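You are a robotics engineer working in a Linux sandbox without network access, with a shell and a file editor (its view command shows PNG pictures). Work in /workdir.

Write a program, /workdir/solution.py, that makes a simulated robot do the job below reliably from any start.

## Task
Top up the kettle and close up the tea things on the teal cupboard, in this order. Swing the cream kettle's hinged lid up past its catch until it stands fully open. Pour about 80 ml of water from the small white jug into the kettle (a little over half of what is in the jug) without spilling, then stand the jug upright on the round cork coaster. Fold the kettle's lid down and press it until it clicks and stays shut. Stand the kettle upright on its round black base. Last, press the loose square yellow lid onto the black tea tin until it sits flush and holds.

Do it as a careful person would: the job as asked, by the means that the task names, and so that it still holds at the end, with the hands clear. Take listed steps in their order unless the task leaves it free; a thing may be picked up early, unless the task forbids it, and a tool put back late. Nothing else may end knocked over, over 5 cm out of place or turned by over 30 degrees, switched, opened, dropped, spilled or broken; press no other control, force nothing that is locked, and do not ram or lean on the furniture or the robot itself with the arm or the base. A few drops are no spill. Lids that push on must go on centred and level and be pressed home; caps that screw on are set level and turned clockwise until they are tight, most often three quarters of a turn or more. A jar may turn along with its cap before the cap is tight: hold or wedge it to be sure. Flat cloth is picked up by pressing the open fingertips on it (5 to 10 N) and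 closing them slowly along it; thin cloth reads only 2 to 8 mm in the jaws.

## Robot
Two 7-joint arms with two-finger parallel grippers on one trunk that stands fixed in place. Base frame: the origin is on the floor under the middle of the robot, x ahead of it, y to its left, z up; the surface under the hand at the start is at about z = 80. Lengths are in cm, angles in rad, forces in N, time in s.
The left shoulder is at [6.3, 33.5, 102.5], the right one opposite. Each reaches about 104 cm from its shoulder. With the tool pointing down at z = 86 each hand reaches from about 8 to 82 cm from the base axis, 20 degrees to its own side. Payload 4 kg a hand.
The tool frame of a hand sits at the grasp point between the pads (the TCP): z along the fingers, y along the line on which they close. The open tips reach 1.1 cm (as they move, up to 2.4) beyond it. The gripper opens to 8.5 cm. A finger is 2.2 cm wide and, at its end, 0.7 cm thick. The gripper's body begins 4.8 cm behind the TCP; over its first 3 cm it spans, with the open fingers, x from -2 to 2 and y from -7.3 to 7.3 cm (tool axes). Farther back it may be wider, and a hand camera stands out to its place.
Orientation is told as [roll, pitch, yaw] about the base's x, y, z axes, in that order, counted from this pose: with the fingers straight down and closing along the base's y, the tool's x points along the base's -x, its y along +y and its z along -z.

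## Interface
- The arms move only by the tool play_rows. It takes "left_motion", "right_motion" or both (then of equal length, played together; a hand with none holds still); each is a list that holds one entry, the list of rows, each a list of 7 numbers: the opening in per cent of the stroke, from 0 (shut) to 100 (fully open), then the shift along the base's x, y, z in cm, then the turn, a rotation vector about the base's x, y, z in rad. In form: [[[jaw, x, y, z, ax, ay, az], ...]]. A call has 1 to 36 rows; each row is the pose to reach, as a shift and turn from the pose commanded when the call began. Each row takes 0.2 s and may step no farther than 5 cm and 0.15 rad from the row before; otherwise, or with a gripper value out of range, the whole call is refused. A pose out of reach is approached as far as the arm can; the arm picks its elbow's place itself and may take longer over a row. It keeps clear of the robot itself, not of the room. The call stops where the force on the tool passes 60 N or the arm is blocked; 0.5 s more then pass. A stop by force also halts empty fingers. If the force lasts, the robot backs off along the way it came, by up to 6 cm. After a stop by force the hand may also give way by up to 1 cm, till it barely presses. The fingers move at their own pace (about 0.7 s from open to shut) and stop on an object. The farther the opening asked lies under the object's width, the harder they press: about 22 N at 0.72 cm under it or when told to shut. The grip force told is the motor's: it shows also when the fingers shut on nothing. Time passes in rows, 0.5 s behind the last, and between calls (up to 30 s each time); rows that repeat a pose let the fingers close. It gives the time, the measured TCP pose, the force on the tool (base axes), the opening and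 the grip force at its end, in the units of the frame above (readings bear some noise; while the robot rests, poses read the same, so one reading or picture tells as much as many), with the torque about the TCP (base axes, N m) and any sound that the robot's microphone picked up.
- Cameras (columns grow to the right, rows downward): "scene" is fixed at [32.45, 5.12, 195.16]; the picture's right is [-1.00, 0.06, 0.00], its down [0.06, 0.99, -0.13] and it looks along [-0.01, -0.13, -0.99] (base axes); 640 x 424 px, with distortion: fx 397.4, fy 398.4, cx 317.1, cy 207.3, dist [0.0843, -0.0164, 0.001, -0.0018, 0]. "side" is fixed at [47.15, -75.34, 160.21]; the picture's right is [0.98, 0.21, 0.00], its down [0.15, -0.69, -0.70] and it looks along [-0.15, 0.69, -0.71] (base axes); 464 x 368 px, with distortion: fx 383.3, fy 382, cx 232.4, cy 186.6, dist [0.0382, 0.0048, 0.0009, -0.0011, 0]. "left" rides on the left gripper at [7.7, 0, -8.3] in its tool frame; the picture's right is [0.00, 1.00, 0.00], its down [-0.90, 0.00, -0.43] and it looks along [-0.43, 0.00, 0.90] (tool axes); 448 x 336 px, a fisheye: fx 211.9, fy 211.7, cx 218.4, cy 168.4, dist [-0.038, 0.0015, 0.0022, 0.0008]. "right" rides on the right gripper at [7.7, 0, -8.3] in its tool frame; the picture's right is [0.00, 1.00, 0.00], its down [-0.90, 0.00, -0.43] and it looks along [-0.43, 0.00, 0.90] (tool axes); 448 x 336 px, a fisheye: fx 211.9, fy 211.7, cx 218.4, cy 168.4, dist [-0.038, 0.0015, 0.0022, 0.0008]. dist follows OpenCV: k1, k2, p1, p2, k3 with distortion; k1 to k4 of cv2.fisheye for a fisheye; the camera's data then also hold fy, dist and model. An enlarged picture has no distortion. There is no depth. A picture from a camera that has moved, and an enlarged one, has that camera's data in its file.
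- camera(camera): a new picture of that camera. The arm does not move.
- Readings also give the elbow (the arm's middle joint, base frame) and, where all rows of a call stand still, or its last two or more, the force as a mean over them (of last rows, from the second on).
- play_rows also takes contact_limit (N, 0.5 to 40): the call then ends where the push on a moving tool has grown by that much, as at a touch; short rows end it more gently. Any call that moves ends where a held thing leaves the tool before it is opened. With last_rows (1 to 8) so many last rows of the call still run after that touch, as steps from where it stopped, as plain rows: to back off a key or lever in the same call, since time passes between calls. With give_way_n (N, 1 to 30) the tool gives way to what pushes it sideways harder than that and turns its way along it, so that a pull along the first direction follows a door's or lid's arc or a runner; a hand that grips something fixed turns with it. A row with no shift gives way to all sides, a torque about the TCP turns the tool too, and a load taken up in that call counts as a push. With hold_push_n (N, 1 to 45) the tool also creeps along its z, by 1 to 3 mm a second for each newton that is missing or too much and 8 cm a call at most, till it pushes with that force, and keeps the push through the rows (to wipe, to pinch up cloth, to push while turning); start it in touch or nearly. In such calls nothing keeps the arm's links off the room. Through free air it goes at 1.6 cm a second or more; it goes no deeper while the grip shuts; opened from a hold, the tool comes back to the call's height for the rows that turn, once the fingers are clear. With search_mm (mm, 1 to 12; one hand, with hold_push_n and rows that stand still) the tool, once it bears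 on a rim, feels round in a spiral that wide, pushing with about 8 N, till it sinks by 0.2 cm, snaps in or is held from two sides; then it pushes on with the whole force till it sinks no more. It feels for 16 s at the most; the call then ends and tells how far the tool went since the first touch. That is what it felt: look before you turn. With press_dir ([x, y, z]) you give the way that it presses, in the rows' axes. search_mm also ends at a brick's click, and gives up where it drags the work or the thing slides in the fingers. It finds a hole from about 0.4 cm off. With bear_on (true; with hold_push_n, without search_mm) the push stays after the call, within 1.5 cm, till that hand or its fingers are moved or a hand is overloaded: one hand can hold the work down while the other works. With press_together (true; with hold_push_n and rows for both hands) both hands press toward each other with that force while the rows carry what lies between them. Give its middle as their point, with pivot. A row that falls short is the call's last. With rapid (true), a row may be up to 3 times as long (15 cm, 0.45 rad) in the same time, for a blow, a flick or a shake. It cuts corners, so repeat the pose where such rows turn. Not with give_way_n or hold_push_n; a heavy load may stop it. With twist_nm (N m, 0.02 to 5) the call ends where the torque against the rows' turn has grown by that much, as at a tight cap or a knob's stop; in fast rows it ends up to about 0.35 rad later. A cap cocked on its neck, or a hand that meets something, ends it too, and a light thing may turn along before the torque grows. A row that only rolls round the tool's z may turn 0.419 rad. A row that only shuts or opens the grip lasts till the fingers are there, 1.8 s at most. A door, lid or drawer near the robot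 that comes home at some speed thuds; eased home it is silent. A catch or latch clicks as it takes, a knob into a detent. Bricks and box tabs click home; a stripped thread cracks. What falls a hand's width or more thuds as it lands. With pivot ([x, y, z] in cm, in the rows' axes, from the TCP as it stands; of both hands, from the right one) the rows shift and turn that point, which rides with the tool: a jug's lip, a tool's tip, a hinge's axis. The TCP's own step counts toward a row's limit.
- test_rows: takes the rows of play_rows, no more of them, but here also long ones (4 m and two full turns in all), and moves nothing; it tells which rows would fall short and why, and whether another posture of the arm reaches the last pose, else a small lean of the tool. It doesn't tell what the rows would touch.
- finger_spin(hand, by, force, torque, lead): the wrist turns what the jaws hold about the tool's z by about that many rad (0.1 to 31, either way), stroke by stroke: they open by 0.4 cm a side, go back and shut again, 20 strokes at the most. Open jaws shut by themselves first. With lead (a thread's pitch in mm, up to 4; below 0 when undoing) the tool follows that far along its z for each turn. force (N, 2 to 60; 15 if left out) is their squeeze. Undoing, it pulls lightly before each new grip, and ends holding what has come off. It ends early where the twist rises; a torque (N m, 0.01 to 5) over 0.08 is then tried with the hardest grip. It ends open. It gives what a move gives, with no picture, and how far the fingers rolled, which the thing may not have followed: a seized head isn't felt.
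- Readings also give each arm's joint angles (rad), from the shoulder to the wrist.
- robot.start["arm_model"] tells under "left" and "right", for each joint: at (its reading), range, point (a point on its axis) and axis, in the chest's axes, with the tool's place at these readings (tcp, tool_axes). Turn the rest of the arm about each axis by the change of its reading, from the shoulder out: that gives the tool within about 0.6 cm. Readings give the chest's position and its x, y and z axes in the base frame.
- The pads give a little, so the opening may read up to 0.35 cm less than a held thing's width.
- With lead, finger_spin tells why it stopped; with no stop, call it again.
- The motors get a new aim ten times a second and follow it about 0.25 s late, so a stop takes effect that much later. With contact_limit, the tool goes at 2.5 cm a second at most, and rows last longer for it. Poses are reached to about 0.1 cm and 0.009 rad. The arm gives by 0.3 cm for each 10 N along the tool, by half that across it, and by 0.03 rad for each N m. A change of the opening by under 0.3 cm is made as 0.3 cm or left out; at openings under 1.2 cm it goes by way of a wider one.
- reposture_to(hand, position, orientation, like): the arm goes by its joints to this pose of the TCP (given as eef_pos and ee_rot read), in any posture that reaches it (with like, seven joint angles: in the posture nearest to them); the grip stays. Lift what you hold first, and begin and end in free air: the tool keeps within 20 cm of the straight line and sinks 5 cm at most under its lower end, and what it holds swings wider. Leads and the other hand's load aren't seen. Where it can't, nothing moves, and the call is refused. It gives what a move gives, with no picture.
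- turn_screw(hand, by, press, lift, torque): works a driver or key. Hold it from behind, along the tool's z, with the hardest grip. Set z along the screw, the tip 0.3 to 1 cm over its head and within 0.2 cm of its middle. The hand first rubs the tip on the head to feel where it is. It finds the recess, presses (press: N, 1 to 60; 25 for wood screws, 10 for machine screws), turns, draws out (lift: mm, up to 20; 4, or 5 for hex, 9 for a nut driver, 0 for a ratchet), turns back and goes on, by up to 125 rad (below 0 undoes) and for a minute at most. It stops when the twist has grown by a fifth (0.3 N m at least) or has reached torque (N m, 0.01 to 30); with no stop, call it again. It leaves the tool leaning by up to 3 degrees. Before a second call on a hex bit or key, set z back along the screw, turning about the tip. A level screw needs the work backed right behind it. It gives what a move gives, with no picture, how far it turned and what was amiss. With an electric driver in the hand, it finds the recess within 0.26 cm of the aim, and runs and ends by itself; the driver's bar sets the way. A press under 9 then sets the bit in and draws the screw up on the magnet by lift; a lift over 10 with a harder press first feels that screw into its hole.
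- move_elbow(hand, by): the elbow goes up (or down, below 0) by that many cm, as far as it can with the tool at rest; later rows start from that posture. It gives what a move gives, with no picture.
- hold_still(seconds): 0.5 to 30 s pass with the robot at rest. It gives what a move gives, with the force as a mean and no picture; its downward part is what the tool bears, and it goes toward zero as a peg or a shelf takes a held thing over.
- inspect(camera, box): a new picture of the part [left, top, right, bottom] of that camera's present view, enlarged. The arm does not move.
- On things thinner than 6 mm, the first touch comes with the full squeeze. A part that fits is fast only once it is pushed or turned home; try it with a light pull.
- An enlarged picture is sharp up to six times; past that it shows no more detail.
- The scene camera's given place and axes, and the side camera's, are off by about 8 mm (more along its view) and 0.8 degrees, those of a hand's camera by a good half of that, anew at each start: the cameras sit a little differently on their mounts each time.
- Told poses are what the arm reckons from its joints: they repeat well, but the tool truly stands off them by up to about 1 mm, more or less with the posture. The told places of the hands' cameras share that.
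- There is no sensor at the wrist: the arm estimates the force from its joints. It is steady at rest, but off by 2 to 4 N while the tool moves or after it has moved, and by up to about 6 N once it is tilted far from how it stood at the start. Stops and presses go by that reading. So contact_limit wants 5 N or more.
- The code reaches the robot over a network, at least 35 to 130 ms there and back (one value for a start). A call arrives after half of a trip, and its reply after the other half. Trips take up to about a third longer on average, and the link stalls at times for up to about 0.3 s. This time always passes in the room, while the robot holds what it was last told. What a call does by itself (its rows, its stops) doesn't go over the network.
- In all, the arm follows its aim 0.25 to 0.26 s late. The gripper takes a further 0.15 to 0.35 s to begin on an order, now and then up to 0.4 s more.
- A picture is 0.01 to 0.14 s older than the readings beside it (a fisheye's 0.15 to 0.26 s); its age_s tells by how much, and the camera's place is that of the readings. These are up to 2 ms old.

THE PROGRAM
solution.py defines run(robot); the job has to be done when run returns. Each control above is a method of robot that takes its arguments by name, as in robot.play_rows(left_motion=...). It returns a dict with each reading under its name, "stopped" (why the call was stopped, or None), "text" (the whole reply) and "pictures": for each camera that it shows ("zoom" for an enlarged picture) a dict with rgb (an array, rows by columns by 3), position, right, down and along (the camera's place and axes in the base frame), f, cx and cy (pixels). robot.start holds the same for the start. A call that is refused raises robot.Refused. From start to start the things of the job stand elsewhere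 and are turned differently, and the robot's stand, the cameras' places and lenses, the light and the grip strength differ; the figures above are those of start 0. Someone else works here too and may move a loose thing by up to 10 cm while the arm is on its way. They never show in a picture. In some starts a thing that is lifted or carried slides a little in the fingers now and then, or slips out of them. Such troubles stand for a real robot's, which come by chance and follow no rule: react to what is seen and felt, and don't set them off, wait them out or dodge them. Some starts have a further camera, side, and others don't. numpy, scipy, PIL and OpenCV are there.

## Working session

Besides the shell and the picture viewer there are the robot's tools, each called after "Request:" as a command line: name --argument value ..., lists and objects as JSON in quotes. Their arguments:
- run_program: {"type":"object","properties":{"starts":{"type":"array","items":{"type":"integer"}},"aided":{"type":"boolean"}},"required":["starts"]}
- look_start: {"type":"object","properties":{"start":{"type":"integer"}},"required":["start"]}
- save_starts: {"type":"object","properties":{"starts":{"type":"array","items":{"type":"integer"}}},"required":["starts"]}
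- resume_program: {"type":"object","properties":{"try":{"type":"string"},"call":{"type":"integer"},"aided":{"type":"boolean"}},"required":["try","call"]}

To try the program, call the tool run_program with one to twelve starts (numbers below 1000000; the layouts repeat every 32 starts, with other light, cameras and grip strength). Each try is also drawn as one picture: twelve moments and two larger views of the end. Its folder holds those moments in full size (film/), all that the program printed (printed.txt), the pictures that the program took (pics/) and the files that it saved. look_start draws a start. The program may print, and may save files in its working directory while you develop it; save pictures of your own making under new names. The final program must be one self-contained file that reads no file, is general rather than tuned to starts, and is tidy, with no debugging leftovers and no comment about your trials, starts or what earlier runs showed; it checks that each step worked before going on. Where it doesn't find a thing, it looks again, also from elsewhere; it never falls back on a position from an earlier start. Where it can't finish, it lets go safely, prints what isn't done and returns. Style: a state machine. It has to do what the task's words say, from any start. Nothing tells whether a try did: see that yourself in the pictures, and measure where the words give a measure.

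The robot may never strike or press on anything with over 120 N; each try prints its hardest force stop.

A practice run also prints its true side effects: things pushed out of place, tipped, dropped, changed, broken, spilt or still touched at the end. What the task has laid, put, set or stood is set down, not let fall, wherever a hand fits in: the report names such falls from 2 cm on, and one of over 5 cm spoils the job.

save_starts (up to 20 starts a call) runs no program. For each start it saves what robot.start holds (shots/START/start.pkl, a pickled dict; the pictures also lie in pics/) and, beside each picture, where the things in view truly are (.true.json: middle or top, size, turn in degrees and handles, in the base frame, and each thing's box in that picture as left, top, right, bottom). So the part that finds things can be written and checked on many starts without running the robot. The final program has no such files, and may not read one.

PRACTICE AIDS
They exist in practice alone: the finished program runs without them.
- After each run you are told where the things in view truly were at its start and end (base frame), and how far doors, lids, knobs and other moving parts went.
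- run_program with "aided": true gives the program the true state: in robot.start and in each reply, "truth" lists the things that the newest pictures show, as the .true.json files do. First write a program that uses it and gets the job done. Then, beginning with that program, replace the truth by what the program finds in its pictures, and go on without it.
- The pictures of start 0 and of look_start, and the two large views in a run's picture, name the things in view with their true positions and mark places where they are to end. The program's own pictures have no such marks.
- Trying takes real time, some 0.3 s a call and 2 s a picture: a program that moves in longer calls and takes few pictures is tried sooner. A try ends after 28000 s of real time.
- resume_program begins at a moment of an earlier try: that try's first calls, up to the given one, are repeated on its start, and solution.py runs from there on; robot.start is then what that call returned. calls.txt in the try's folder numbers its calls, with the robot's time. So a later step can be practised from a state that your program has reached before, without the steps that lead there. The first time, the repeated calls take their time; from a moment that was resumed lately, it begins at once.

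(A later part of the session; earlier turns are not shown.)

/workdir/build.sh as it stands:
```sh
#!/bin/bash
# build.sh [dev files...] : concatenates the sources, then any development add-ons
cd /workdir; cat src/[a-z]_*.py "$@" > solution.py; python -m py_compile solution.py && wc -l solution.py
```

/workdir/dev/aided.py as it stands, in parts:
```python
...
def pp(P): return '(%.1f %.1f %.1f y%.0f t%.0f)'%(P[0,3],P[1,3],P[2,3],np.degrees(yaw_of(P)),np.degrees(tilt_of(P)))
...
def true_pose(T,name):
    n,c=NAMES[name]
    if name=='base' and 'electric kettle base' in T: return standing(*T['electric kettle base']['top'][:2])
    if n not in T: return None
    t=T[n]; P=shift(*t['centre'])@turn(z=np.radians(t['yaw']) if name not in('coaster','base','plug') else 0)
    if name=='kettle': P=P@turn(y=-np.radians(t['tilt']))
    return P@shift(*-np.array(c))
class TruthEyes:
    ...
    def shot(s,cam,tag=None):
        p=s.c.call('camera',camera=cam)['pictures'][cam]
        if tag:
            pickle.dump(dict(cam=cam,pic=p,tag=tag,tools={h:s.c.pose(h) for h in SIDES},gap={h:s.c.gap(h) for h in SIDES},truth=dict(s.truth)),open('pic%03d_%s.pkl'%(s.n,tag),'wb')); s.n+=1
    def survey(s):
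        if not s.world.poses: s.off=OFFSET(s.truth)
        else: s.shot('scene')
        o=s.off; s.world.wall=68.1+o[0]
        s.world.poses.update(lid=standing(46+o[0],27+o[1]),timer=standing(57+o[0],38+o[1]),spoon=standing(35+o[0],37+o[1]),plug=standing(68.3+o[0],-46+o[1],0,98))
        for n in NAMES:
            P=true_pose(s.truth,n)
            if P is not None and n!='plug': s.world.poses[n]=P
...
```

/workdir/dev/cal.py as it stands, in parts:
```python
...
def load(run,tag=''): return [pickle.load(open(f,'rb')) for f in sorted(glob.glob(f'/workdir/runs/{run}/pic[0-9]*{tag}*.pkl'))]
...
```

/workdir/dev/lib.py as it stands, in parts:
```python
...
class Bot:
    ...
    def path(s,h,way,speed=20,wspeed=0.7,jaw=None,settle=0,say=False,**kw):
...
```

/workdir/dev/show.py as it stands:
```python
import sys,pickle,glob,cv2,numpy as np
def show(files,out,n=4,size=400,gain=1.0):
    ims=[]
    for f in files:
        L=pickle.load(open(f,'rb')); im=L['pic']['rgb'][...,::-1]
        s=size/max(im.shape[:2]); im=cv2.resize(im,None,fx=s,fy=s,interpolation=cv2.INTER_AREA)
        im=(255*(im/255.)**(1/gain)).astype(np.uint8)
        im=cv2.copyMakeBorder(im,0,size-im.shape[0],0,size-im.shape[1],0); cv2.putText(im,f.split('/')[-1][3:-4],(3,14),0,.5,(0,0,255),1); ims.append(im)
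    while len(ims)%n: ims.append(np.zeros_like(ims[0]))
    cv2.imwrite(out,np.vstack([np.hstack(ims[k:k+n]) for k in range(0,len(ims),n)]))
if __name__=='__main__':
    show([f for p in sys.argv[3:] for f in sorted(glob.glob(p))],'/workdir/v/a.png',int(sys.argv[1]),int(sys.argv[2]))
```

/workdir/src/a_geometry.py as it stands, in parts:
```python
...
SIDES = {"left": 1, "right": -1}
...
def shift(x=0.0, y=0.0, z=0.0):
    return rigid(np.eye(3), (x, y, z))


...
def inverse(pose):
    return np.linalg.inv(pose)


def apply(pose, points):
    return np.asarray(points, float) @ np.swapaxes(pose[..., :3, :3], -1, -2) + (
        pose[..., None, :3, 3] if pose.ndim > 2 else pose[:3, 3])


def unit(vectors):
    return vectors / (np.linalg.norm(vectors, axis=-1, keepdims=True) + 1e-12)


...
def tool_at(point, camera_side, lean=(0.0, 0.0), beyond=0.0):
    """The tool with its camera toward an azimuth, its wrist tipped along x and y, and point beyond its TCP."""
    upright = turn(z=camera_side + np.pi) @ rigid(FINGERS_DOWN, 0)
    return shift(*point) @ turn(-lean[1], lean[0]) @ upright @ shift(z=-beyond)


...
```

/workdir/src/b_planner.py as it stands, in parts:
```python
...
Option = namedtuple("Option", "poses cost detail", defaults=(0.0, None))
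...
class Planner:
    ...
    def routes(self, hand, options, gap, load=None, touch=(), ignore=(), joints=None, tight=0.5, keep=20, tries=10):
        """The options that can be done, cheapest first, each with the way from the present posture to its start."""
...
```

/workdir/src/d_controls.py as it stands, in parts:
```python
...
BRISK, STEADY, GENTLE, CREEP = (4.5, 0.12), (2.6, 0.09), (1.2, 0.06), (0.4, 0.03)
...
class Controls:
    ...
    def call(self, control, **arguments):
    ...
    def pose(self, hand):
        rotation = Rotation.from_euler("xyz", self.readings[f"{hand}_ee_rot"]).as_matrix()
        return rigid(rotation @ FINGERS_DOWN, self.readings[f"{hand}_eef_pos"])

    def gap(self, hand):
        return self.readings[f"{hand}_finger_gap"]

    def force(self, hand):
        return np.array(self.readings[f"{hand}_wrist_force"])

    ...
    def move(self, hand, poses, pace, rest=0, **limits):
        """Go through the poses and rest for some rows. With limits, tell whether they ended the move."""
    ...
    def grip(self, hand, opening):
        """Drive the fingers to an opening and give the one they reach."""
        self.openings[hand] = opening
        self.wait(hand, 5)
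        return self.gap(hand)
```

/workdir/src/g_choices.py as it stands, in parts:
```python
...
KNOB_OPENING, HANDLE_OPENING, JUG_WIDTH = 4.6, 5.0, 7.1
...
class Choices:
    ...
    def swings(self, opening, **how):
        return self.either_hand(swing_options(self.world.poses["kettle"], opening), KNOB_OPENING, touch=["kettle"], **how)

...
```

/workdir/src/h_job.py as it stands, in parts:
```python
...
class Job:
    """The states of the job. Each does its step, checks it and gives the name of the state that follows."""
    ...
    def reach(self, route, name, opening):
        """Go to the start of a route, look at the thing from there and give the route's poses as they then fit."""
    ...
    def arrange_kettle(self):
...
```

Request:
run_program --starts '[14,16,3,25]' --aided true

```text
start 14: the program ran to its end; ended at 281 s after 127 calls; force stops 0; side effects: none; picture: runs/017_start14/film.png
truly, at the start (base frame, cm): kettle lid middle [45.3, -14.6, 99.9], turned to -0.0 degrees (shut 0.0, open 82.0); milk jug middle [31.5, 3.7, 85.0], turned 143.0 degrees; kettle middle [42.5, -14.5, 89.8], turned -179.0 degrees; coaster middle [48.7, 4.0, 80.3], turned 5.0 degrees; electric kettle base top [45.1, -43.1, 81.7], turned 91.0 degrees; tea tin middle [62.9, 19.0, 85.6], turned 75.0 degrees; kettle switch middle [39.9, -4.9, 82.2], turned to -0.0 degrees (shut 0.0, open 14.0); lid middle [46.0, 27.0, 80.9], turned 0.0 degrees
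truly, at the end (base frame, cm): kettle lid middle [45.2, -43.2, 101.5], turned to -0.0 degrees (shut 0.0, open 82.0); milk jug middle [46.5, 4.0, 85.6], turned -177.0 degrees; kettle middle [45.1, -46.0, 91.4], turned -90.0 degrees; coaster middle [48.7, 4.0, 80.3], turned 5.0 degrees; electric kettle base top [45.1, -43.1, 81.7], turned 91.0 degrees; tea tin middle [63.0, 19.0, 85.6], turned 75.0 degrees; lid middle [63.0, 19.0, 90.7], turned -105.0 degrees; dial middle [57.0, 38.0, 84.8], turned to 0.0 degrees (shut 0.0, open 355.0); kitchen timer middle [57.0, 38.0, 81.7], turned -90.0 degrees; teaspoon middle [35.0, 37.0, 80.7], turned 10.0 degrees; kettle switch middle [35.5, -48.5, 83.8], turned to 0.0 degrees (shut 0.0, open 14.0); kettle plug middle [66.8, -46.0, 98.0], turned -90.0 degrees; kettle cord middle [56.2, -40.4, 86.4]; kettle base middle [45.1, -43.1, 81.1], turned 1.0 degrees
truly, parts that move: kettle lid turns from 0 (shut) to 82 (open) degrees: -0 at the start, -0 to 82 on the way, -0 at the end; kettle switch turns from 0 (shut) to 14 (open) degrees: -0 at the start, -0 to -0 on the way, 0 at the end; dial turns from 0 (shut) to 355 (open) degrees: 0 at the start, 0 to 0 on the way, 0 at the end; left tea cupboard door turns from 0 (shut) to 108 (open) degrees: 0 at the start, 0 to 0 on the way, 0 at the end
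= survey 0.0
= arrange_kettle 18.2
   held kettle centre off [ 0.2  -0.06 -0.01] yaw 0 tilt 29 gap 2.35 F [ -0.3   1.2 -13.6]
   held kettle centre off [ 0.27 -0.17 -0.9 ] yaw 0 tilt 32 gap 2.4 F [ -0.5   1.  -13.7]
   see kettle (45.3 -14.6 80.0 y-30 t0) off 0.15 0 tilt 0 t 70.6
= open_lid 78.6
   lid 82.0
= arrange_jug 101.2
= take_jug 101.2
= pour 121.1
   held jug centre off [-0.03  0.13 -0.36] yaw 1 tilt 4 gap 6.91 F [-0.6 -2.7 -2.1]
= set_jug 147.8
   see jug (48.3 4.1 80.6 y-177 t0) off 0.41 3 tilt 0 t 162.2
= centre_jug 167.7
= close_lid 167.7
     ~ play_rows heard: click
= move_kettle 191.8
= set_lid 234.9
= press_lid 263.8
     ~ play_rows heard: snap
TROUBLE the left hand did not get where it should (it fell short)
     ~ play_rows left hand out of reach, approached as far as the arm can: row 11 (row 11: joint 6, 7 at its end (1 is at the shoulder); short by 1.0 cm and 0.087 rad)
RECOVERY FAILED the left hand did not get where it should (it fell short)
{'kettle': '(45.1 -43.2 81.6 y-90 t0)', 'base': '(45.1 -43.1 80.0 y0 t0)', 'jug': '(48.3 4.1 80.6 y-177 t0)', 'coaster': '(48.7 4.0 80.0 y0 t0)', 'lid': '(63.0 19.0 89.8 y-105 t0)', 'tin': '(63.0 19.0 80.0 y75 t0)'} 0 -0.0

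start 16: the program ran to its end; ended at 334 s after 155 calls; force stops 0; side effects: none; picture: runs/017_start16/film.png
truly, at the start (base frame, cm): kettle lid middle [39.8, -8.2, 99.9], turned to -0.0 degrees (shut 0.0, open 82.0); milk jug middle [44.7, 8.9, 85.0], turned 43.0 degrees; kettle middle [39.5, -11.0, 89.8], turned -96.0 degrees; coaster middle [31.5, 24.9, 80.3], turned 87.0 degrees; electric kettle base top [52.5, -35.1, 81.7], turned -177.0 degrees; tea tin middle [60.0, 0.9, 85.6], turned -3.0 degrees; kettle switch middle [29.6, -12.4, 82.2], turned to -0.0 degrees (shut 0.0, open 14.0); lid middle [46.0, 27.0, 80.9], turned 0.0 degrees
truly, at the end (base frame, cm): kettle lid middle [53.6, -35.2, 101.9], turned to -0.0 degrees (shut 0.0, open 82.0); milk jug middle [30.6, 26.4, 85.6], turned 120.0 degrees; kettle middle [52.1, -38.2, 92.0], turned -120.0 degrees; coaster middle [31.5, 24.9, 80.3], turned 87.0 degrees; electric kettle base top [53.6, -36.3, 81.7], turned -166.0 degrees; tea tin middle [60.0, 0.9, 85.6], turned -3.0 degrees; kettle switch middle [42.4, -35.9, 84.4], turned to 0.0 degrees (shut 0.0, open 14.0); kettle plug middle [66.8, -46.0, 98.0], turned -90.0 degrees; kettle cord middle [56.3, -42.9, 85.6]; teaspoon middle [35.0, 37.0, 80.7], turned 10.0 degrees; teapot middle [39.6, 75.0, 91.9], turned 0.0 degrees; dial middle [57.0, 38.0, 84.8], turned to 0.0 degrees (shut 0.0, open 355.0); kettle base middle [53.6, -36.3, 81.1], turned 104.0 degrees; kitchen timer middle [57.0, 38.0, 81.7], turned -90.0 degrees
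truly, parts that move: kettle lid turns from 0 (shut) to 82 (open) degrees: -0 at the start, -0 to 82 on the way, -0 at the end; kettle switch turns from 0 (shut) to 14 (open) degrees: -0 at the start, -0 to -0 on the way, 0 at the end; dial turns from 0 (shut) to 355 (open) degrees: 0 at the start, 0 to 0 on the way, 0 at the end; left tea cupboard door turns from 0 (shut) to 108 (open) degrees: 0 at the start, 0 to 0 on the way, 0 at the end
= survey 0.0
= arrange_kettle 18.6
= open_lid 18.6
   lid 82.0
= arrange_jug 49.6
= take_jug 101.3
= pour 120.6
= set_jug 146.1
= centre_jug 168.1
= close_lid 168.1
     ~ play_rows heard: click
= move_kettle 195.4
   held kettle centre off [ 0.06  0.59 -0.06] yaw 1 tilt 26 gap 2.38 F [  0.3   0.2 -14.2]
     MOVED kettle base [52.5, -35.1, 81.1] 93.0 [53.2, -35.9, 81.1] 100.0 t 228.0
   see kettle (52.5 -35.6 82.0 y-135 t3) off 0.55 3 tilt 3 t 235.4
   see base (53.4 -35.8 80.0 y0 t0) off 1.14 0 tilt 0 t 235.4
TROUBLE the kettle does not sit in its base
= move_kettle 239.8
   held kettle centre off [ 0.27  0.19 -0.08] yaw -0 tilt 30 gap 2.41 F [ -0.1  -0.1 -15.7]
   see kettle (53.2 -36.2 82.1 y-120 t3) off 0.66 3 tilt 3 t 277.4
   see base (53.6 -36.3 80.0 y0 t0) off 0.63 0 tilt 0 t 277.4
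= set_lid 282.3
= press_lid 312.3
     ~ play_rows heard: snap
TROUBLE the left hand did not get where it should (it fell short)
= set_lid 333.6
TROUBLE found no way to carry the yellow lid
= set_lid 333.6
TROUBLE found no way to carry the yellow lid
= set_lid 333.6
TROUBLE found no way to carry the yellow lid
{'kettle': '(53.2 -36.2 82.1 y-120 t3)', 'base': '(53.6 -36.3 80.0 y0 t0)', 'jug': '(31.5 24.8 80.6 y120 t0)', 'coaster': '(31.5 24.9 80.0 y0 t0)', 'lid': '(60.0 0.9 89.8 y-93 t0)', 'tin': '(60.0 0.9 80.0 y-3 t0)'} 0 -0.0

start 3: the program ran to its end; ended at 391 s after 173 calls; force stops 0; side effects: none; picture: runs/017_start3/film.png
truly, at the start (base frame, cm): kettle lid middle [50.3, -11.1, 99.9], turned to -0.0 degrees (shut 0.0, open 82.0); milk jug middle [39.9, 7.8, 85.0], turned -29.0 degrees; kettle middle [47.6, -10.2, 89.8], turned 163.0 degrees; coaster middle [33.2, 24.9, 80.3], turned -170.0 degrees; electric kettle base top [58.4, -33.6, 81.9], turned 179.0 degrees; tea tin middle [54.8, 8.2, 85.6], turned -97.0 degrees; kettle switch middle [48.1, -0.2, 82.2], turned to -0.0 degrees (shut 0.0, open 14.0); lid middle [46.0, 27.0, 80.9], turned 0.0 degrees
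truly, at the end (base frame, cm): kettle lid middle [59.5, -33.5, 101.9], turned to -0.0 degrees (shut 0.0, open 82.0); milk jug middle [32.4, 26.4, 85.6], turned 120.0 degrees; kettle middle [58.1, -36.5, 92.0], turned -105.0 degrees; coaster middle [33.2, 24.9, 80.3], turned -170.0 degrees; tea tin middle [54.8, 8.2, 85.6], turned -97.0 degrees; kettle switch middle [47.7, -36.5, 85.0], turned to 0.0 degrees (shut 0.0, open 14.0); kettle plug middle [66.8, -46.0, 98.0], turned -90.0 degrees; teaspoon middle [35.0, 37.0, 80.7], turned 10.0 degrees; dial middle [57.0, 38.0, 84.8], turned to 0.0 degrees (shut 0.0, open 355.0); kettle cord middle [58.5, -41.0, 85.3]; lid middle [46.0, 27.0, 80.9], turned 0.0 degrees; kitchen timer middle [57.0, 38.0, 81.7], turned -90.0 degrees; kettle base middle [58.1, -33.5, 81.3], turned 80.0 degrees
truly, parts that move: kettle lid turns from 0 (shut) to 82 (open) degrees: -0 at the start, -0 to 82 on the way, -0 at the end; kettle switch turns from 0 (shut) to 14 (open) degrees: -0 at the start, -0 to -0 on the way, 0 at the end; dial turns from 0 (shut) to 355 (open) degrees: 0 at the start, 0 to 0 on the way, 0 at the end; left tea cupboard door turns from 0 (shut) to 108 (open) degrees: 0 at the start, 0 to 0 on the way, 0 at the end
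= survey 0.0
= arrange_kettle 18.2
   held kettle centre off [ 0.34 -0.07 -0.06] yaw 0 tilt 27 gap 2.35 F [ -0.5  -0.6 -14.1]
= open_lid 79.2
   lid 81.8
= arrange_jug 101.5
= take_jug 162.7
= pour 181.9
= set_jug 207.6
= centre_jug 229.9
= close_lid 229.9
     ~ play_rows heard: click
= move_kettle 254.8
   see kettle (47.3 -11.9 80.0 y-60 t0) off 0.22 0 tilt 0 t 262.9
   held kettle centre off [-0.03  0.25 -0.05] yaw -0 tilt 28 gap 2.35 F [  0.2   0.3 -13.9]
   see kettle (59.0 -33.9 82.1 y-106 t4) off 0.77 4 tilt 4 t 296.6
TROUBLE the kettle does not sit in its base
= move_kettle 301.6
   held kettle centre off [ 0.17  0.89 -0.26] yaw -0 tilt 28 gap 2.39 F [ -4.3   0.2 -15.5]
   see kettle (58.8 -34.3 82.0 y-106 t4) off 0.84 4 tilt 4 t 336.6
TROUBLE the kettle does not sit in its base
= move_kettle 342.0
   held kettle centre off [ 0.2   1.05 -0.17] yaw 0 tilt 26 gap 2.39 F [ -2.8   0.9 -14.2]
   held kettle centre off [ 0.09  0.41 -0.06] yaw -0 tilt 27 gap 2.39 F [ -0.4   0.8 -14.6]
   see kettle (58.6 -34.5 82.0 y-105 t4) off 0.96 4 tilt 4 t 384.9
TROUBLE the kettle does not sit in its base
{'kettle': '(58.6 -34.5 82.0 y-105 t4)', 'base': '(58.4 -33.6 80.0 y0 t0)', 'jug': '(33.3 24.8 80.6 y120 t0)', 'coaster': '(33.2 24.9 80.0 y0 t0)', 'lid': '(46.0 27.0 80.0 y0 t0)', 'tin': '(54.8 8.2 80.0 y-97 t0)'} 0 -0.0

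start 25: the program ran to its end; ended at 139 s after 54 calls; force stops 0; side effects: none; picture: runs/017_start25/film.png
truly, at the start (base frame, cm): kettle lid middle [54.3, -8.5, 99.9], turned to -0.0 degrees (shut 0.0, open 82.0); milk jug middle [33.2, 10.4, 85.0], turned 173.0 degrees; kettle middle [57.1, -8.5, 89.8], turned 2.0 degrees; coaster middle [31.5, 25.4, 80.3], turned -30.0 degrees; electric kettle base top [52.0, -34.6, 81.7], turned 63.0 degrees; tea tin middle [62.4, 18.4, 85.6], turned -108.0 degrees; lid middle [46.0, 27.0, 80.9], turned 0.0 degrees
truly, at the end (base frame, cm): kettle lid middle [59.7, -8.3, 105.6], turned to 81.8 degrees (shut 0.0, open 82.0); milk jug middle [33.7, 24.8, 85.6], turned -13.0 degrees; kettle middle [57.5, -8.0, 89.8], turned -11.0 degrees; coaster middle [31.5, 25.4, 80.3], turned -30.0 degrees; electric kettle base top [52.0, -34.6, 81.7], turned 63.0 degrees; tea tin middle [62.4, 18.4, 85.6], turned -108.0 degrees; kettle switch middle [58.1, -17.9, 82.2], turned to 0.0 degrees (shut 0.0, open 14.0); teaspoon middle [35.0, 37.0, 80.7], turned 10.0 degrees; teapot middle [39.6, 75.0, 91.9], turned 0.0 degrees; dial middle [57.0, 38.0, 84.8], turned to 0.0 degrees (shut 0.0, open 355.0); kettle cord middle [61.9, -35.7, 86.4]; kettle plug middle [66.8, -46.0, 98.0], turned -90.0 degrees; lid middle [46.0, 27.0, 80.9], turned 0.0 degrees; kitchen timer middle [57.0, 38.0, 81.7], turned -90.0 degrees
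truly, parts that move: kettle lid turns from 0 (shut) to 82 (open) degrees: -0 at the start, -0 to 81.8 on the way, 81.8 at the end; dial turns from 0 (shut) to 355 (open) degrees: 0 at the start, 0 to 0 on the way, 0 at the end; kettle switch turns from 0 (shut) to 14 (open) degrees: 0 at the start, 0 to 0 on the way, 0 at the end; left tea cupboard door turns from 0 (shut) to 108 (open) degrees: 0 at the start, 0 to 0 on the way, 0 at the end
= survey 0.0
= arrange_kettle 18.4
= open_lid 18.4
   lid 81.8
= arrange_jug 55.8
= take_jug 55.8
= pour 73.8
= set_jug 101.3
   held jug centre off [-0.14 -0.26 -0.33] yaw 1 tilt 3 gap 6.95 F [-1.6  2.7 -2.3]
   see jug (31.9 25.2 80.6 y-13 t0) off 0.49 2 tilt 0 t 119.7
= centre_jug 125.7
= close_lid 125.7
   see kettle (54.8 -7.5 80.0 y-11 t0) off 1.22 13 tilt 0 t 134.3
TROUBLE the kettle is no longer where it was
     ~ play_rows right hand out of reach, approached as far as the arm can: row 6 (row 6: joint 6 at its end (1 is at the shoulder); short by 0.8 cm and 0.0 rad)
RECOVERY FAILED the right hand did not get where it should (it fell short)
{'kettle': '(54.8 -7.5 80.0 y-11 t0)', 'base': '(52.0 -34.6 80.0 y0 t0)', 'jug': '(31.9 25.2 80.6 y-13 t0)', 'coaster': '(31.5 25.4 80.0 y0 t0)', 'lid': '(46.0 27.0 80.0 y0 t0)', 'tin': '(62.4 18.4 80.0 y-108 t0)'} 0 81.8
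```

```bash
cd /workdir; python - <<'E'
import pickle,glob
for f in sorted(glob.glob('runs/017_start25/pic0*.pkl')):
    L=pickle.load(open(f,'rb')); k=L['truth']['kettle']; print(f[-22:],k['centre'],k['yaw'],L['truth']['kettle lid']['pivot'])
E
cat > dev/x2.py <<'E'
Eyes=TruthEyes
def save(job,hand,point,radius,tag):
    c=job.controls; T=c.pose(hand); a=unit(np.array([-.43,0,.9])); R=T[:3,:3]@np.array([[0,1,0],np.cross(a,[0,1,0]),a]).T; p=apply(T,(7.7,0,-8.3))
    q=(np.array(point)-p)@R; r=np.hypot(*q[:2])+1e-9; uv=q[:2]/r*np.arctan2(r,q[2])*212+(218,168); s=radius/np.linalg.norm(q)*212
    box=[int(v) for v in np.clip([*(uv-s),*(uv+s)],0,[448,336,448,336])]
    pic=c.call('inspect',camera=hand,box=box)['pictures']['zoom']; e=job.eyes
    pickle.dump(dict(cam=hand,pic=pic,tag=tag,tools={h:c.pose(h) for h in SIDES},truth=dict(e.truth)),open('pic%03d_%s.pkl'%(e.n,tag),'wb')); e.n+=1
def run(robot):
    job=Job(robot); job.eyes.job=job; job.survey(); c=job.controls; B=job.world.poses['base'][:3,3]
    for lean,side in(((-.25,0),0),((-.3,-.6),-1.2)):
        opts=[Option([tool_at(B+(0,0,2),side+d,lean)@shift(-3,0,-20)],abs(d)) for d in (0,.5,-.5,1,-1,2,-2,3)]
        r=job.planner.routes('right',opts,8.5)[0]; c.move('right',r.way,BRISK,rest=2); save(job,'right',B+(2,-2,2),15,'base')
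E
./build.sh dev/aided.py dev/x2.py
```

```text
rt25/pic000_kettle.pkl [57.1, -8.5, 89.8] 2.0 [60.1, -8.4, 99.9]
tart25/pic001_open.pkl [57.5, -8.0, 89.8] -11.0 [60.5, -8.5, 99.9]
start25/pic002_jug.pkl [57.5, -8.0, 89.8] -11.0 [60.5, -8.5, 99.9]
t25/pic003_heldjug.pkl [57.5, -8.0, 89.8] -11.0 [60.5, -8.5, 99.9]
t25/pic004_heldjug.pkl [57.5, -8.0, 89.8] -11.0 [60.5, -8.5, 99.9]
t25/pic005_coaster.pkl [57.5, -8.0, 89.8] -11.0 [60.5, -8.5, 99.9]
t25/pic006_heldjug.pkl [57.5, -8.0, 89.8] -11.0 [60.5, -8.5, 99.9]
start25/pic007_jug.pkl [57.5, -8.0, 89.8] -11.0 [60.5, -8.5, 99.9]
rt25/pic008_kettle.pkl [57.5, -8.0, 89.8] -11.0 [60.5, -8.5, 99.9]
1005 solution.py
```

Request:
run_program --starts '[3,8,16,18,10,17]' --aided true

```text
start 3: the program ran to its end; ended at 25 s after 10 calls; force stops 0; side effects: none; picture: runs/018_start3/film.png
truly, at the start (base frame, cm): kettle lid middle [50.3, -11.1, 99.9], turned to -0.0 degrees (shut 0.0, open 82.0); milk jug middle [39.9, 7.8, 85.0], turned -29.0 degrees; kettle middle [47.6, -10.2, 89.8], turned 163.0 degrees; coaster middle [33.2, 24.9, 80.3], turned -170.0 degrees; electric kettle base top [58.4, -33.6, 81.9], turned 179.0 degrees; tea tin middle [54.8, 8.2, 85.6], turned -97.0 degrees; kettle switch middle [48.1, -0.2, 82.2], turned to -0.0 degrees (shut 0.0, open 14.0); lid middle [46.0, 27.0, 80.9], turned 0.0 degrees
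truly, at the end (base frame, cm): kettle lid middle [50.3, -11.1, 99.9], turned to -0.0 degrees (shut 0.0, open 82.0); milk jug middle [39.9, 7.8, 85.0], turned -29.0 degrees; kettle middle [47.6, -10.2, 89.8], turned 163.0 degrees; coaster middle [33.2, 24.9, 80.3], turned -170.0 degrees; electric kettle base top [58.4, -33.6, 81.9], turned 179.0 degrees; tea tin middle [54.8, 8.2, 85.6], turned -97.0 degrees; kettle cord middle [58.4, -40.9, 86.2]; kettle plug middle [66.8, -46.0, 98.0], turned -90.0 degrees; kettle base middle [58.4, -33.6, 81.4], turned 89.0 degrees; teaspoon middle [35.0, 37.0, 80.7], turned 10.0 degrees; teapot middle [39.6, 75.0, 91.9], turned 0.0 degrees; dial middle [57.0, 38.0, 84.8], turned to 0.0 degrees (shut 0.0, open 355.0); lid middle [46.0, 27.0, 80.9], turned 0.0 degrees; kitchen timer middle [57.0, 38.0, 81.7], turned -90.0 degrees
truly, parts that move: kettle lid turns from 0 (shut) to 82 (open) degrees: -0 at the start, -0 to -0 on the way, -0 at the end; kettle switch turns from 0 (shut) to 14 (open) degrees: -0 at the start, -0 to -0 on the way, -0 at the end; dial turns from 0 (shut) to 355 (open) degrees: 0 at the start, 0 to 0 on the way, 0 at the end

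start 8: the program ran to its end; ended at 25 s after 10 calls; force stops 0; side effects: none; picture: runs/018_start8/film.png
truly, at the start (base frame, cm): kettle lid middle [54.8, -17.6, 99.9], turned to -0.0 degrees (shut 0.0, open 82.0); milk jug middle [44.5, 5.3, 85.0], turned 58.0 degrees; kettle middle [56.4, -19.9, 89.8], turned -56.0 degrees; coaster middle [31.2, 15.9, 80.3], turned 175.0 degrees; electric kettle base top [54.9, -44.0, 81.9], turned 168.0 degrees; tea tin middle [58.5, 12.3, 85.6], turned 99.0 degrees; lid middle [46.0, 22.0, 80.9], turned 0.0 degrees
truly, at the end (base frame, cm): kettle lid middle [54.8, -17.6, 99.9], turned to -0.0 degrees (shut 0.0, open 82.0); milk jug middle [44.5, 5.3, 85.0], turned 58.0 degrees; kettle middle [56.4, -19.9, 89.8], turned -56.0 degrees; coaster middle [31.2, 15.9, 80.3], turned 175.0 degrees; electric kettle base top [54.9, -44.0, 81.9], turned 168.0 degrees; tea tin middle [58.5, 12.3, 85.6], turned 99.0 degrees; kettle cord middle [56.9, -47.4, 86.3]; kettle plug middle [66.8, -51.0, 98.0], turned -90.0 degrees; kettle base middle [54.9, -44.0, 81.4], turned 78.0 degrees; kettle switch middle [49.7, -27.3, 82.2], turned to -0.0 degrees (shut 0.0, open 14.0); teapot middle [39.6, 70.0, 91.9], turned 0.0 degrees; teaspoon middle [35.0, 32.0, 80.7], turned 10.0 degrees; dial middle [57.0, 33.0, 84.8], turned to 0.0 degrees (shut 0.0, open 355.0); kitchen timer middle [57.0, 33.0, 81.7], turned -90.0 degrees; lid middle [46.0, 22.0, 80.9], turned 0.0 degrees
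truly, parts that move: kettle lid turns from 0 (shut) to 82 (open) degrees: -0 at the start, -0 to -0 on the way, -0 at the end; dial turns from 0 (shut) to 355 (open) degrees: 0 at the start, 0 to 0 on the way, 0 at the end; kettle switch turns from 0 (shut) to 14 (open) degrees: -0 at the start, -0 to -0 on the way, -0 at the end

start 16: the program ran to its end; ended at 25 s after 10 calls; force stops 0; side effects: none; picture: runs/018_start16/film.png
truly, at the start (base frame, cm): kettle lid middle [39.8, -8.2, 99.9], turned to -0.0 degrees (shut 0.0, open 82.0); milk jug middle [44.7, 8.9, 85.0], turned 43.0 degrees; kettle middle [39.5, -11.0, 89.8], turned -96.0 degrees; coaster middle [31.5, 24.9, 80.3], turned 87.0 degrees; electric kettle base top [52.5, -35.1, 81.7], turned -177.0 degrees; tea tin middle [60.0, 0.9, 85.6], turned -3.0 degrees; kettle switch middle [29.6, -12.4, 82.2], turned to -0.0 degrees (shut 0.0, open 14.0); lid middle [46.0, 27.0, 80.9], turned 0.0 degrees
truly, at the end (base frame, cm): kettle lid middle [39.8, -8.2, 99.9], turned to -0.0 degrees (shut 0.0, open 82.0); milk jug middle [44.7, 8.9, 85.0], turned 43.0 degrees; kettle middle [39.5, -11.0, 89.8], turned -96.0 degrees; coaster middle [31.5, 24.9, 80.3], turned 87.0 degrees; electric kettle base top [52.5, -35.1, 81.7], turned -177.0 degrees; tea tin middle [60.0, 0.9, 85.6], turned -3.0 degrees; kettle cord middle [55.4, -40.4, 87.2]; kettle plug middle [66.8, -46.0, 98.0], turned -90.0 degrees; kettle base middle [52.5, -35.1, 81.1], turned 93.0 degrees; teaspoon middle [35.0, 37.0, 80.7], turned 10.0 degrees; kettle switch middle [29.6, -12.4, 82.2], turned to -0.0 degrees (shut 0.0, open 14.0); teapot middle [39.6, 75.0, 91.9], turned 0.0 degrees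; dial middle [57.0, 38.0, 84.8], turned to 0.0 degrees (shut 0.0, open 355.0); lid middle [46.0, 27.0, 80.9], turned 0.0 degrees; kitchen timer middle [57.0, 38.0, 81.7], turned -90.0 degrees
truly, parts that move: kettle lid turns from 0 (shut) to 82 (open) degrees: -0 at the start, -0 to -0 on the way, -0 at the end; kettle switch turns from 0 (shut) to 14 (open) degrees: -0 at the start, -0 to -0 on the way, -0 at the end; dial turns from 0 (shut) to 355 (open) degrees: 0 at the start, 0 to 0 on the way, 0 at the end

start 18: the program ran to its end; ended at 25 s after 10 calls; force stops 0; side effects: none; picture: runs/018_start18/film.png
truly, at the start (base frame, cm): kettle lid middle [59.3, -13.8, 99.9], turned to -0.0 degrees (shut 0.0, open 82.0); milk jug middle [40.1, -3.9, 85.0], turned -169.0 degrees; kettle middle [59.0, -11.0, 89.8], turned 96.0 degrees; coaster middle [38.5, 23.1, 80.3], turned 150.0 degrees; electric kettle base top [59.9, -39.0, 81.8], turned 142.0 degrees; tea tin middle [52.8, 37.4, 85.6], turned 3.0 degrees; lid middle [51.0, 27.0, 80.9], turned 0.0 degrees
truly, at the end (base frame, cm): kettle lid middle [59.3, -13.8, 99.9], turned to -0.0 degrees (shut 0.0, open 82.0); milk jug middle [40.1, -3.9, 85.0], turned -169.0 degrees; kettle middle [59.0, -11.0, 89.8], turned 96.0 degrees; coaster middle [38.5, 23.1, 80.3], turned 150.0 degrees; electric kettle base top [59.9, -39.0, 81.8], turned 142.0 degrees; tea tin middle [52.8, 37.4, 85.6], turned 3.0 degrees; kettle cord middle [62.6, -40.7, 86.5]; kettle plug middle [71.8, -46.0, 98.0], turned -90.0 degrees; kettle base middle [59.9, -39.0, 81.3], turned 52.0 degrees; teaspoon middle [40.0, 37.0, 80.7], turned 10.0 degrees; teapot middle [44.6, 75.0, 91.9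], turned 0.0 degrees; dial middle [62.0, 38.0, 84.8], turned to 0.0 degrees (shut 0.0, open 355.0); lid middle [51.0, 27.0, 80.9], turned 0.0 degrees
truly, parts that move: kettle lid turns from 0 (shut) to 82 (open) degrees: -0 at the start, -0 to -0 on the way, -0 at the end; dial turns from 0 (shut) to 355 (open) degrees: 0 at the start, 0 to 0 on the way, 0 at the end; kettle switch turns from 0 (shut) to 14 (open) degrees: -0 at the start, -0 to -0 on the way, -0 at the end

start 10: the program ran to its end; ended at 25 s after 10 calls; force stops 0; side effects: none; picture: runs/018_start10/film.png
truly, at the start (base frame, cm): kettle lid middle [53.3, -17.1, 99.9], turned to -0.0 degrees (shut 0.0, open 82.0); milk jug middle [32.4, 1.0, 85.0], turned 89.0 degrees; kettle middle [55.8, -15.8, 89.8], turned 28.0 degrees; coaster middle [32.5, 20.2, 80.3], turned 59.0 degrees; electric kettle base top [51.3, -39.3, 81.9], turned -135.0 degrees; tea tin middle [47.6, 2.9, 85.6], turned -158.0 degrees; lid middle [46.0, 22.0, 80.9], turned 0.0 degrees
truly, at the end (base frame, cm): kettle lid middle [53.3, -17.1, 99.9], turned to -0.0 degrees (shut 0.0, open 82.0); milk jug middle [32.4, 1.0, 85.0], turned 89.0 degrees; kettle middle [55.8, -15.8, 89.8], turned 28.0 degrees; coaster middle [32.5, 20.2, 80.3], turned 59.0 degrees; electric kettle base top [51.3, -39.3, 81.9], turned -135.0 degrees; tea tin middle [47.6, 2.9, 85.6], turned -158.0 degrees; kettle cord middle [57.4, -48.9, 85.3]; kettle base middle [51.3, -39.3, 81.4], turned 135.0 degrees; kettle plug middle [66.8, -51.0, 98.0], turned -90.0 degrees; kettle switch middle [62.4, -23.2, 82.2], turned to -0.0 degrees (shut 0.0, open 14.0); teapot middle [39.6, 70.0, 91.9], turned 0.0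 degrees; teaspoon middle [35.0, 32.0, 80.7], turned 10.0 degrees; dial middle [57.0, 33.0, 84.8], turned to 0.0 degrees (shut 0.0, open 355.0); kitchen timer middle [57.0, 33.0, 81.7], turned -90.0 degrees
truly, parts that move: kettle lid turns from 0 (shut) to 82 (open) degrees: -0 at the start, -0 to -0 on the way, -0 at the end; dial turns from 0 (shut) to 355 (open) degrees: 0 at the start, 0 to 0 on the way, 0 at the end; kettle switch turns from 0 (shut) to 14 (open) degrees: -0 at the start, -0 to -0 on the way, -0 at the end

start 17: the program ran to its end; ended at 26 s after 10 calls; force stops 0; side effects: none; picture: runs/018_start17/film.png
truly, at the start (base frame, cm): kettle lid middle [52.0, -3.5, 99.9], turned to -0.0 degrees (shut 0.0, open 82.0); milk jug middle [35.8, 12.0, 85.0], turned 0.0 degrees; kettle middle [54.8, -3.7, 89.8], turned -3.0 degrees; coaster middle [33.0, 23.6, 80.3], turned -65.0 degrees; electric kettle base top [56.0, -33.7, 81.7], turned 75.0 degrees; tea tin middle [56.8, 11.6, 85.6], turned -169.0 degrees; lid middle [46.0, 32.0, 80.9], turned 0.0 degrees; kettle cord middle [61.4, -30.1, 89.3]; kettle switch middle [56.8, -13.4, 82.2], turned to -0.0 degrees (shut 0.0, open 14.0)
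truly, at the end (base frame, cm): kettle lid middle [52.0, -3.5, 99.9], turned to -0.0 degrees (shut 0.0, open 82.0); milk jug middle [35.8, 12.0, 85.0], turned 0.0 degrees; kettle middle [54.8, -3.7, 89.8], turned -3.0 degrees; coaster middle [33.0, 23.6, 80.3], turned -65.0 degrees; electric kettle base top [56.0, -33.7, 81.7], turned 75.0 degrees; tea tin middle [56.8, 11.6, 85.6], turned -169.0 degrees; kettle plug middle [66.8, -41.0, 98.0], turned -90.0 degrees; kettle cord middle [61.4, -30.1, 89.3]; kettle base middle [56.0, -33.7, 81.1], turned -15.0 degrees; kettle switch middle [56.8, -13.4, 82.2], turned to -0.0 degrees (shut 0.0, open 14.0); teaspoon middle [35.0, 42.0, 80.7], turned 10.0 degrees; dial middle [57.0, 43.0, 84.8], turned to 0.0 degrees (shut 0.0, open 355.0); lid middle [46.0, 32.0, 80.9], turned 0.0 degrees; kitchen timer middle [57.0, 43.0, 81.7], turned -90.0 degrees; teapot middle [39.6, 80.0, 91.9], turned 0.0 degrees
truly, parts that move: kettle lid turns from 0 (shut) to 82 (open) degrees: -0 at the start, -0 to -0 on the way, -0 at the end; kettle switch turns from 0 (shut) to 14 (open) degrees: -0 at the start, -0 to -0 on the way, -0 at the end; dial turns from 0 (shut) to 355 (open) degrees: 0 at the start, 0 to 0 on the way, 0 at the end
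```

```bash
cd /workdir; python - <<'E'
import sys,glob; sys.path.insert(0,'dev')
from show import show
show([f for i in(3,8,16,18,10,17) for f in sorted(glob.glob(f'runs/018_start{i}/pic0*pkl'))],'v/a.png',4,400,1.7)
E
```

```text
(no output)
```

View /workdir/v/a.png

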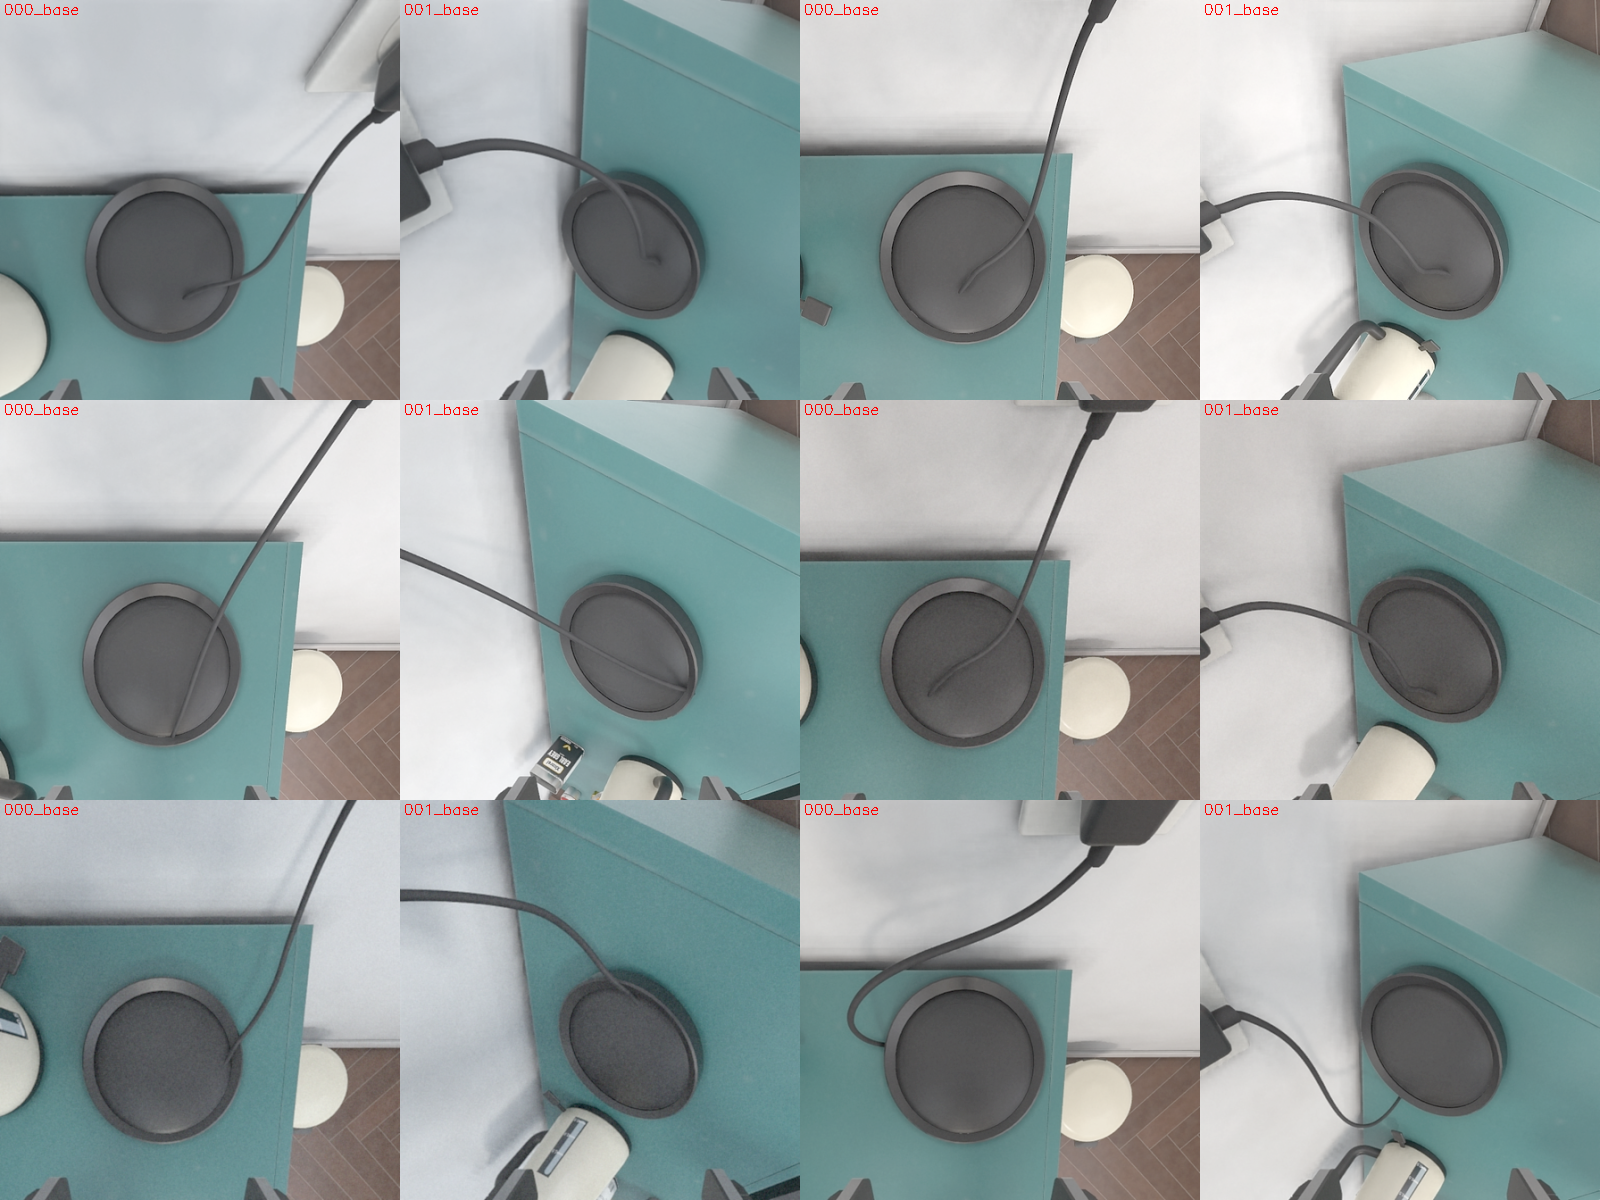

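```bash
cd /workdir; cat > dev/x3.py <<'E'
Eyes=TruthEyes
def run(robot):
    job=Job(robot); job.eyes.job=job; job.survey(); job.arrange_kettle(); c=job.controls; e=job.eyes
    route=job.choices.swings(True,tight=.3)[0]; h=route.hand; K=job.world.poses['kettle']
    print(h,route.cost,(inverse(K)@route.poses[1]).round(2),(inverse(K)@route.poses[-2]).round(2))
    def st(tag,P):
        e.shot(h,str(tag)); T=e.truth; print(tag,pp(true_pose(T,'kettle')),T['kettle lid']['now'],'F',c.force(h),'gap',c.gap(h),'err',c.pose(h)[:3,3]-P[:3,3],c.readings[h+'_joint angles'])
    poses=job.reach(route,'kettle',KNOB_OPENING); c.move(h,poses[1:2],GENTLE); st('at',poses[1]); c.grip(h,0); st('grip',poses[1])
    for k in range(3,14,2): c.move(h,poses[k-1:k+1],GENTLE); st(k,poses[k])
    c.grip(h,KNOB_OPENING); st('open',poses[13]); c.move(h,poses[14:],GENTLE); st('off',poses[14])
E
./build.sh dev/aided.py dev/x3.py
```

```text
1003 solution.py
```

Request:
run_program --starts '[25]' --aided true

```text
start 25: the program ran to its end; ended at 51 s after 30 calls; force stops 0; side effects: none; picture: runs/019_start25/film.png
truly, at the start (base frame, cm): kettle lid middle [54.3, -8.5, 99.9], turned to -0.0 degrees (shut 0.0, open 82.0); milk jug middle [33.2, 10.4, 85.0], turned 173.0 degrees; kettle middle [57.1, -8.5, 89.8], turned 2.0 degrees; coaster middle [31.5, 25.4, 80.3], turned -30.0 degrees; electric kettle base top [52.0, -34.6, 81.7], turned 63.0 degrees; tea tin middle [62.4, 18.4, 85.6], turned -108.0 degrees; lid middle [46.0, 27.0, 80.9], turned 0.0 degrees
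truly, at the end (base frame, cm): kettle lid middle [59.6, -8.5, 105.6], turned to 82.0 degrees (shut 0.0, open 82.0); milk jug middle [33.2, 10.4, 85.0], turned 173.0 degrees; kettle middle [57.4, -8.6, 89.8], turned 0.0 degrees; coaster middle [31.5, 25.4, 80.3], turned -30.0 degrees; electric kettle base top [52.0, -34.6, 81.7], turned 63.0 degrees; tea tin middle [62.4, 18.4, 85.6], turned -108.0 degrees; kettle switch middle [59.8, -18.2, 82.2], turned to 0.0 degrees (shut 0.0, open 14.0); kettle plug middle [66.8, -46.0, 98.0], turned -90.0 degrees; kettle cord middle [61.9, -35.7, 86.4]; kettle base middle [52.0, -34.6, 81.1], turned -27.0 degrees
truly, parts that move: kettle lid turns from 0 (shut) to 82 (open) degrees: -0 at the start, -0 to 82 on the way, 82 at the end; dial turns from 0 (shut) to 355 (open) degrees: 0 at the start, 0 to 0 on the way, 0 at the end; kettle switch turns from 0 (shut) to 14 (open) degrees: 0 at the start, 0 to 0 on the way, 0 at the end
left 4.851744908061212 [[-1.    0.    0.   -1.35]
 [ 0.    0.98 -0.19  0.33]
 [-0.   -0.19 -0.98 23.93]
 [ 0.    0.    0.    1.  ]] [[-1.    0.    0.    7.35]
 [ 0.    0.85 -0.52  0.9 ]
 [-0.   -0.52 -0.85 29.02]
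 [ 0.    0.    0.    1.  ]]
at (54.3 -8.6 80.0 y2 t0) -0.0 F [-0.1 -0.7  0. ] gap 4.64 err [ 0.02 -0.04  0.03] [0.398, 0.784, -0.67, 0.853, 0.34, 1.468, 2.22]
grip (54.3 -8.7 80.0 y2 t0) 0.0 F [-5.3  2.5  0.7] gap 2.32 err [-0.05 -0.    0.04] [0.391, 0.782, -0.675, 0.86, 0.335, 1.463, 2.222]
3 (54.3 -8.7 80.0 y2 t0) 13.2 F [-4.3  1.4  0.4] gap 2.28 err [-0.06 -0.05  0.02] [0.354, 0.77, -0.698, 0.852, 0.307, 1.447, 2.251]
5 (54.6 -8.6 80.0 y1 t0) 26.4 F [-4.3  2.8  0.7] gap 2.24 err [0.09 0.05 0.01] [0.316, 0.773, -0.723, 0.819, 0.278, 1.447, 2.288]
7 (54.6 -8.6 80.0 y1 t0) 39.8 F [-4.2  1.3 -2. ] gap 2.28 err [ 0.03  0.06 -0.01] [0.272, 0.778, -0.745, 0.803, 0.248, 1.422, 2.316]
9 (54.6 -8.6 80.0 y1 t0) 52.6 F [-6.4  2.2 -1.3] gap 2.28 err [-0.08  0.01  0.04] [0.232, 0.792, -0.771, 0.784, 0.222, 1.396, 2.36]
11 (54.6 -8.6 80.0 y1 t0) 67.2 F [-5.9  0.3  1.3] gap 2.32 err [ 0.08 -0.    0.1 ] [0.202, 0.826, -0.791, 0.737, 0.197, 1.393, 2.398]
13 (54.6 -8.6 80.0 y0 t0) 79.6 F [-5.3 -0.2  3.8] gap 2.36 err [-0.12 -0.05  0.17] [0.171, 0.855, -0.813, 0.717, 0.175, 1.365, 2.44]
open (54.6 -8.6 80.0 y0 t0) 82.0 F [-2.2 -1.   0.1] gap 4.64 err [-0.11 -0.05  0.17] [0.171, 0.855, -0.813, 0.716, 0.173, 1.367, 2.442]
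off (54.6 -8.6 80.0 y0 t0) 82.0 F [-1.  -0.9 -0.3] gap 4.64 err [ 0.11 -0.11 -0.29] [0.15, 0.831, -0.824, 0.632, 0.162, 1.475, 2.47]
```

```bash
cd /workdir; python - <<'E'
import pickle,numpy as np
np.set_printoptions(precision=4,suppress=True,linewidth=200)
for f in('runs/018_start3/pic000_base.pkl','runs/017_start25/pic000_kettle.pkl'):
    L=pickle.load(open(f,'rb')); p=L['pic']; print({k:v for k,v in p.items() if k!='rgb'}); T=L['tools'][L['cam']]
    print(T[:3,:3].T@(np.array(p['position'])-T[:3,3]), (T[:3,:3].T@np.array([p['right'],p['down'],p['along']]).T).T.ravel())
E
```

```text
{'position': array([ 55.93, -33.46, 110.65]), 'right': array([-0.0008, -1.    , -0.0002]), 'down': array([-0.9796,  0.0007,  0.2012]), 'along': array([-0.2012,  0.0003, -0.9796]), 'f': 270.4, 'cx': 183.3, 'cy': 377.8, 'age_s': 0.21}
[ 7.679  -0.0386 -8.4094] [ 0.0007  1.      0.0004 -0.9024  0.0009 -0.431  -0.431   0.      0.9024]
{'position': array([ 45.07,  -5.95, 117.07]), 'right': array([-0.0362,  0.9807, -0.1922]), 'down': array([0.8974, 0.1165, 0.4255]), 'along': array([ 0.4397, -0.1571, -0.8843]), 'f': 211.9, 'cx': 218.4, 'cy': 168.4, 'fy': 211.7, 'dist': array([-0.038 ,  0.0015,  0.0022,  0.0008]), 'model': 'fisheye', 'age_s': 0.228}
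[ 7.7585  0.0016 -8.4827] [-0.0005  1.     -0.0006 -0.9025 -0.0007 -0.4307 -0.4308  0.0003  0.9025]
```

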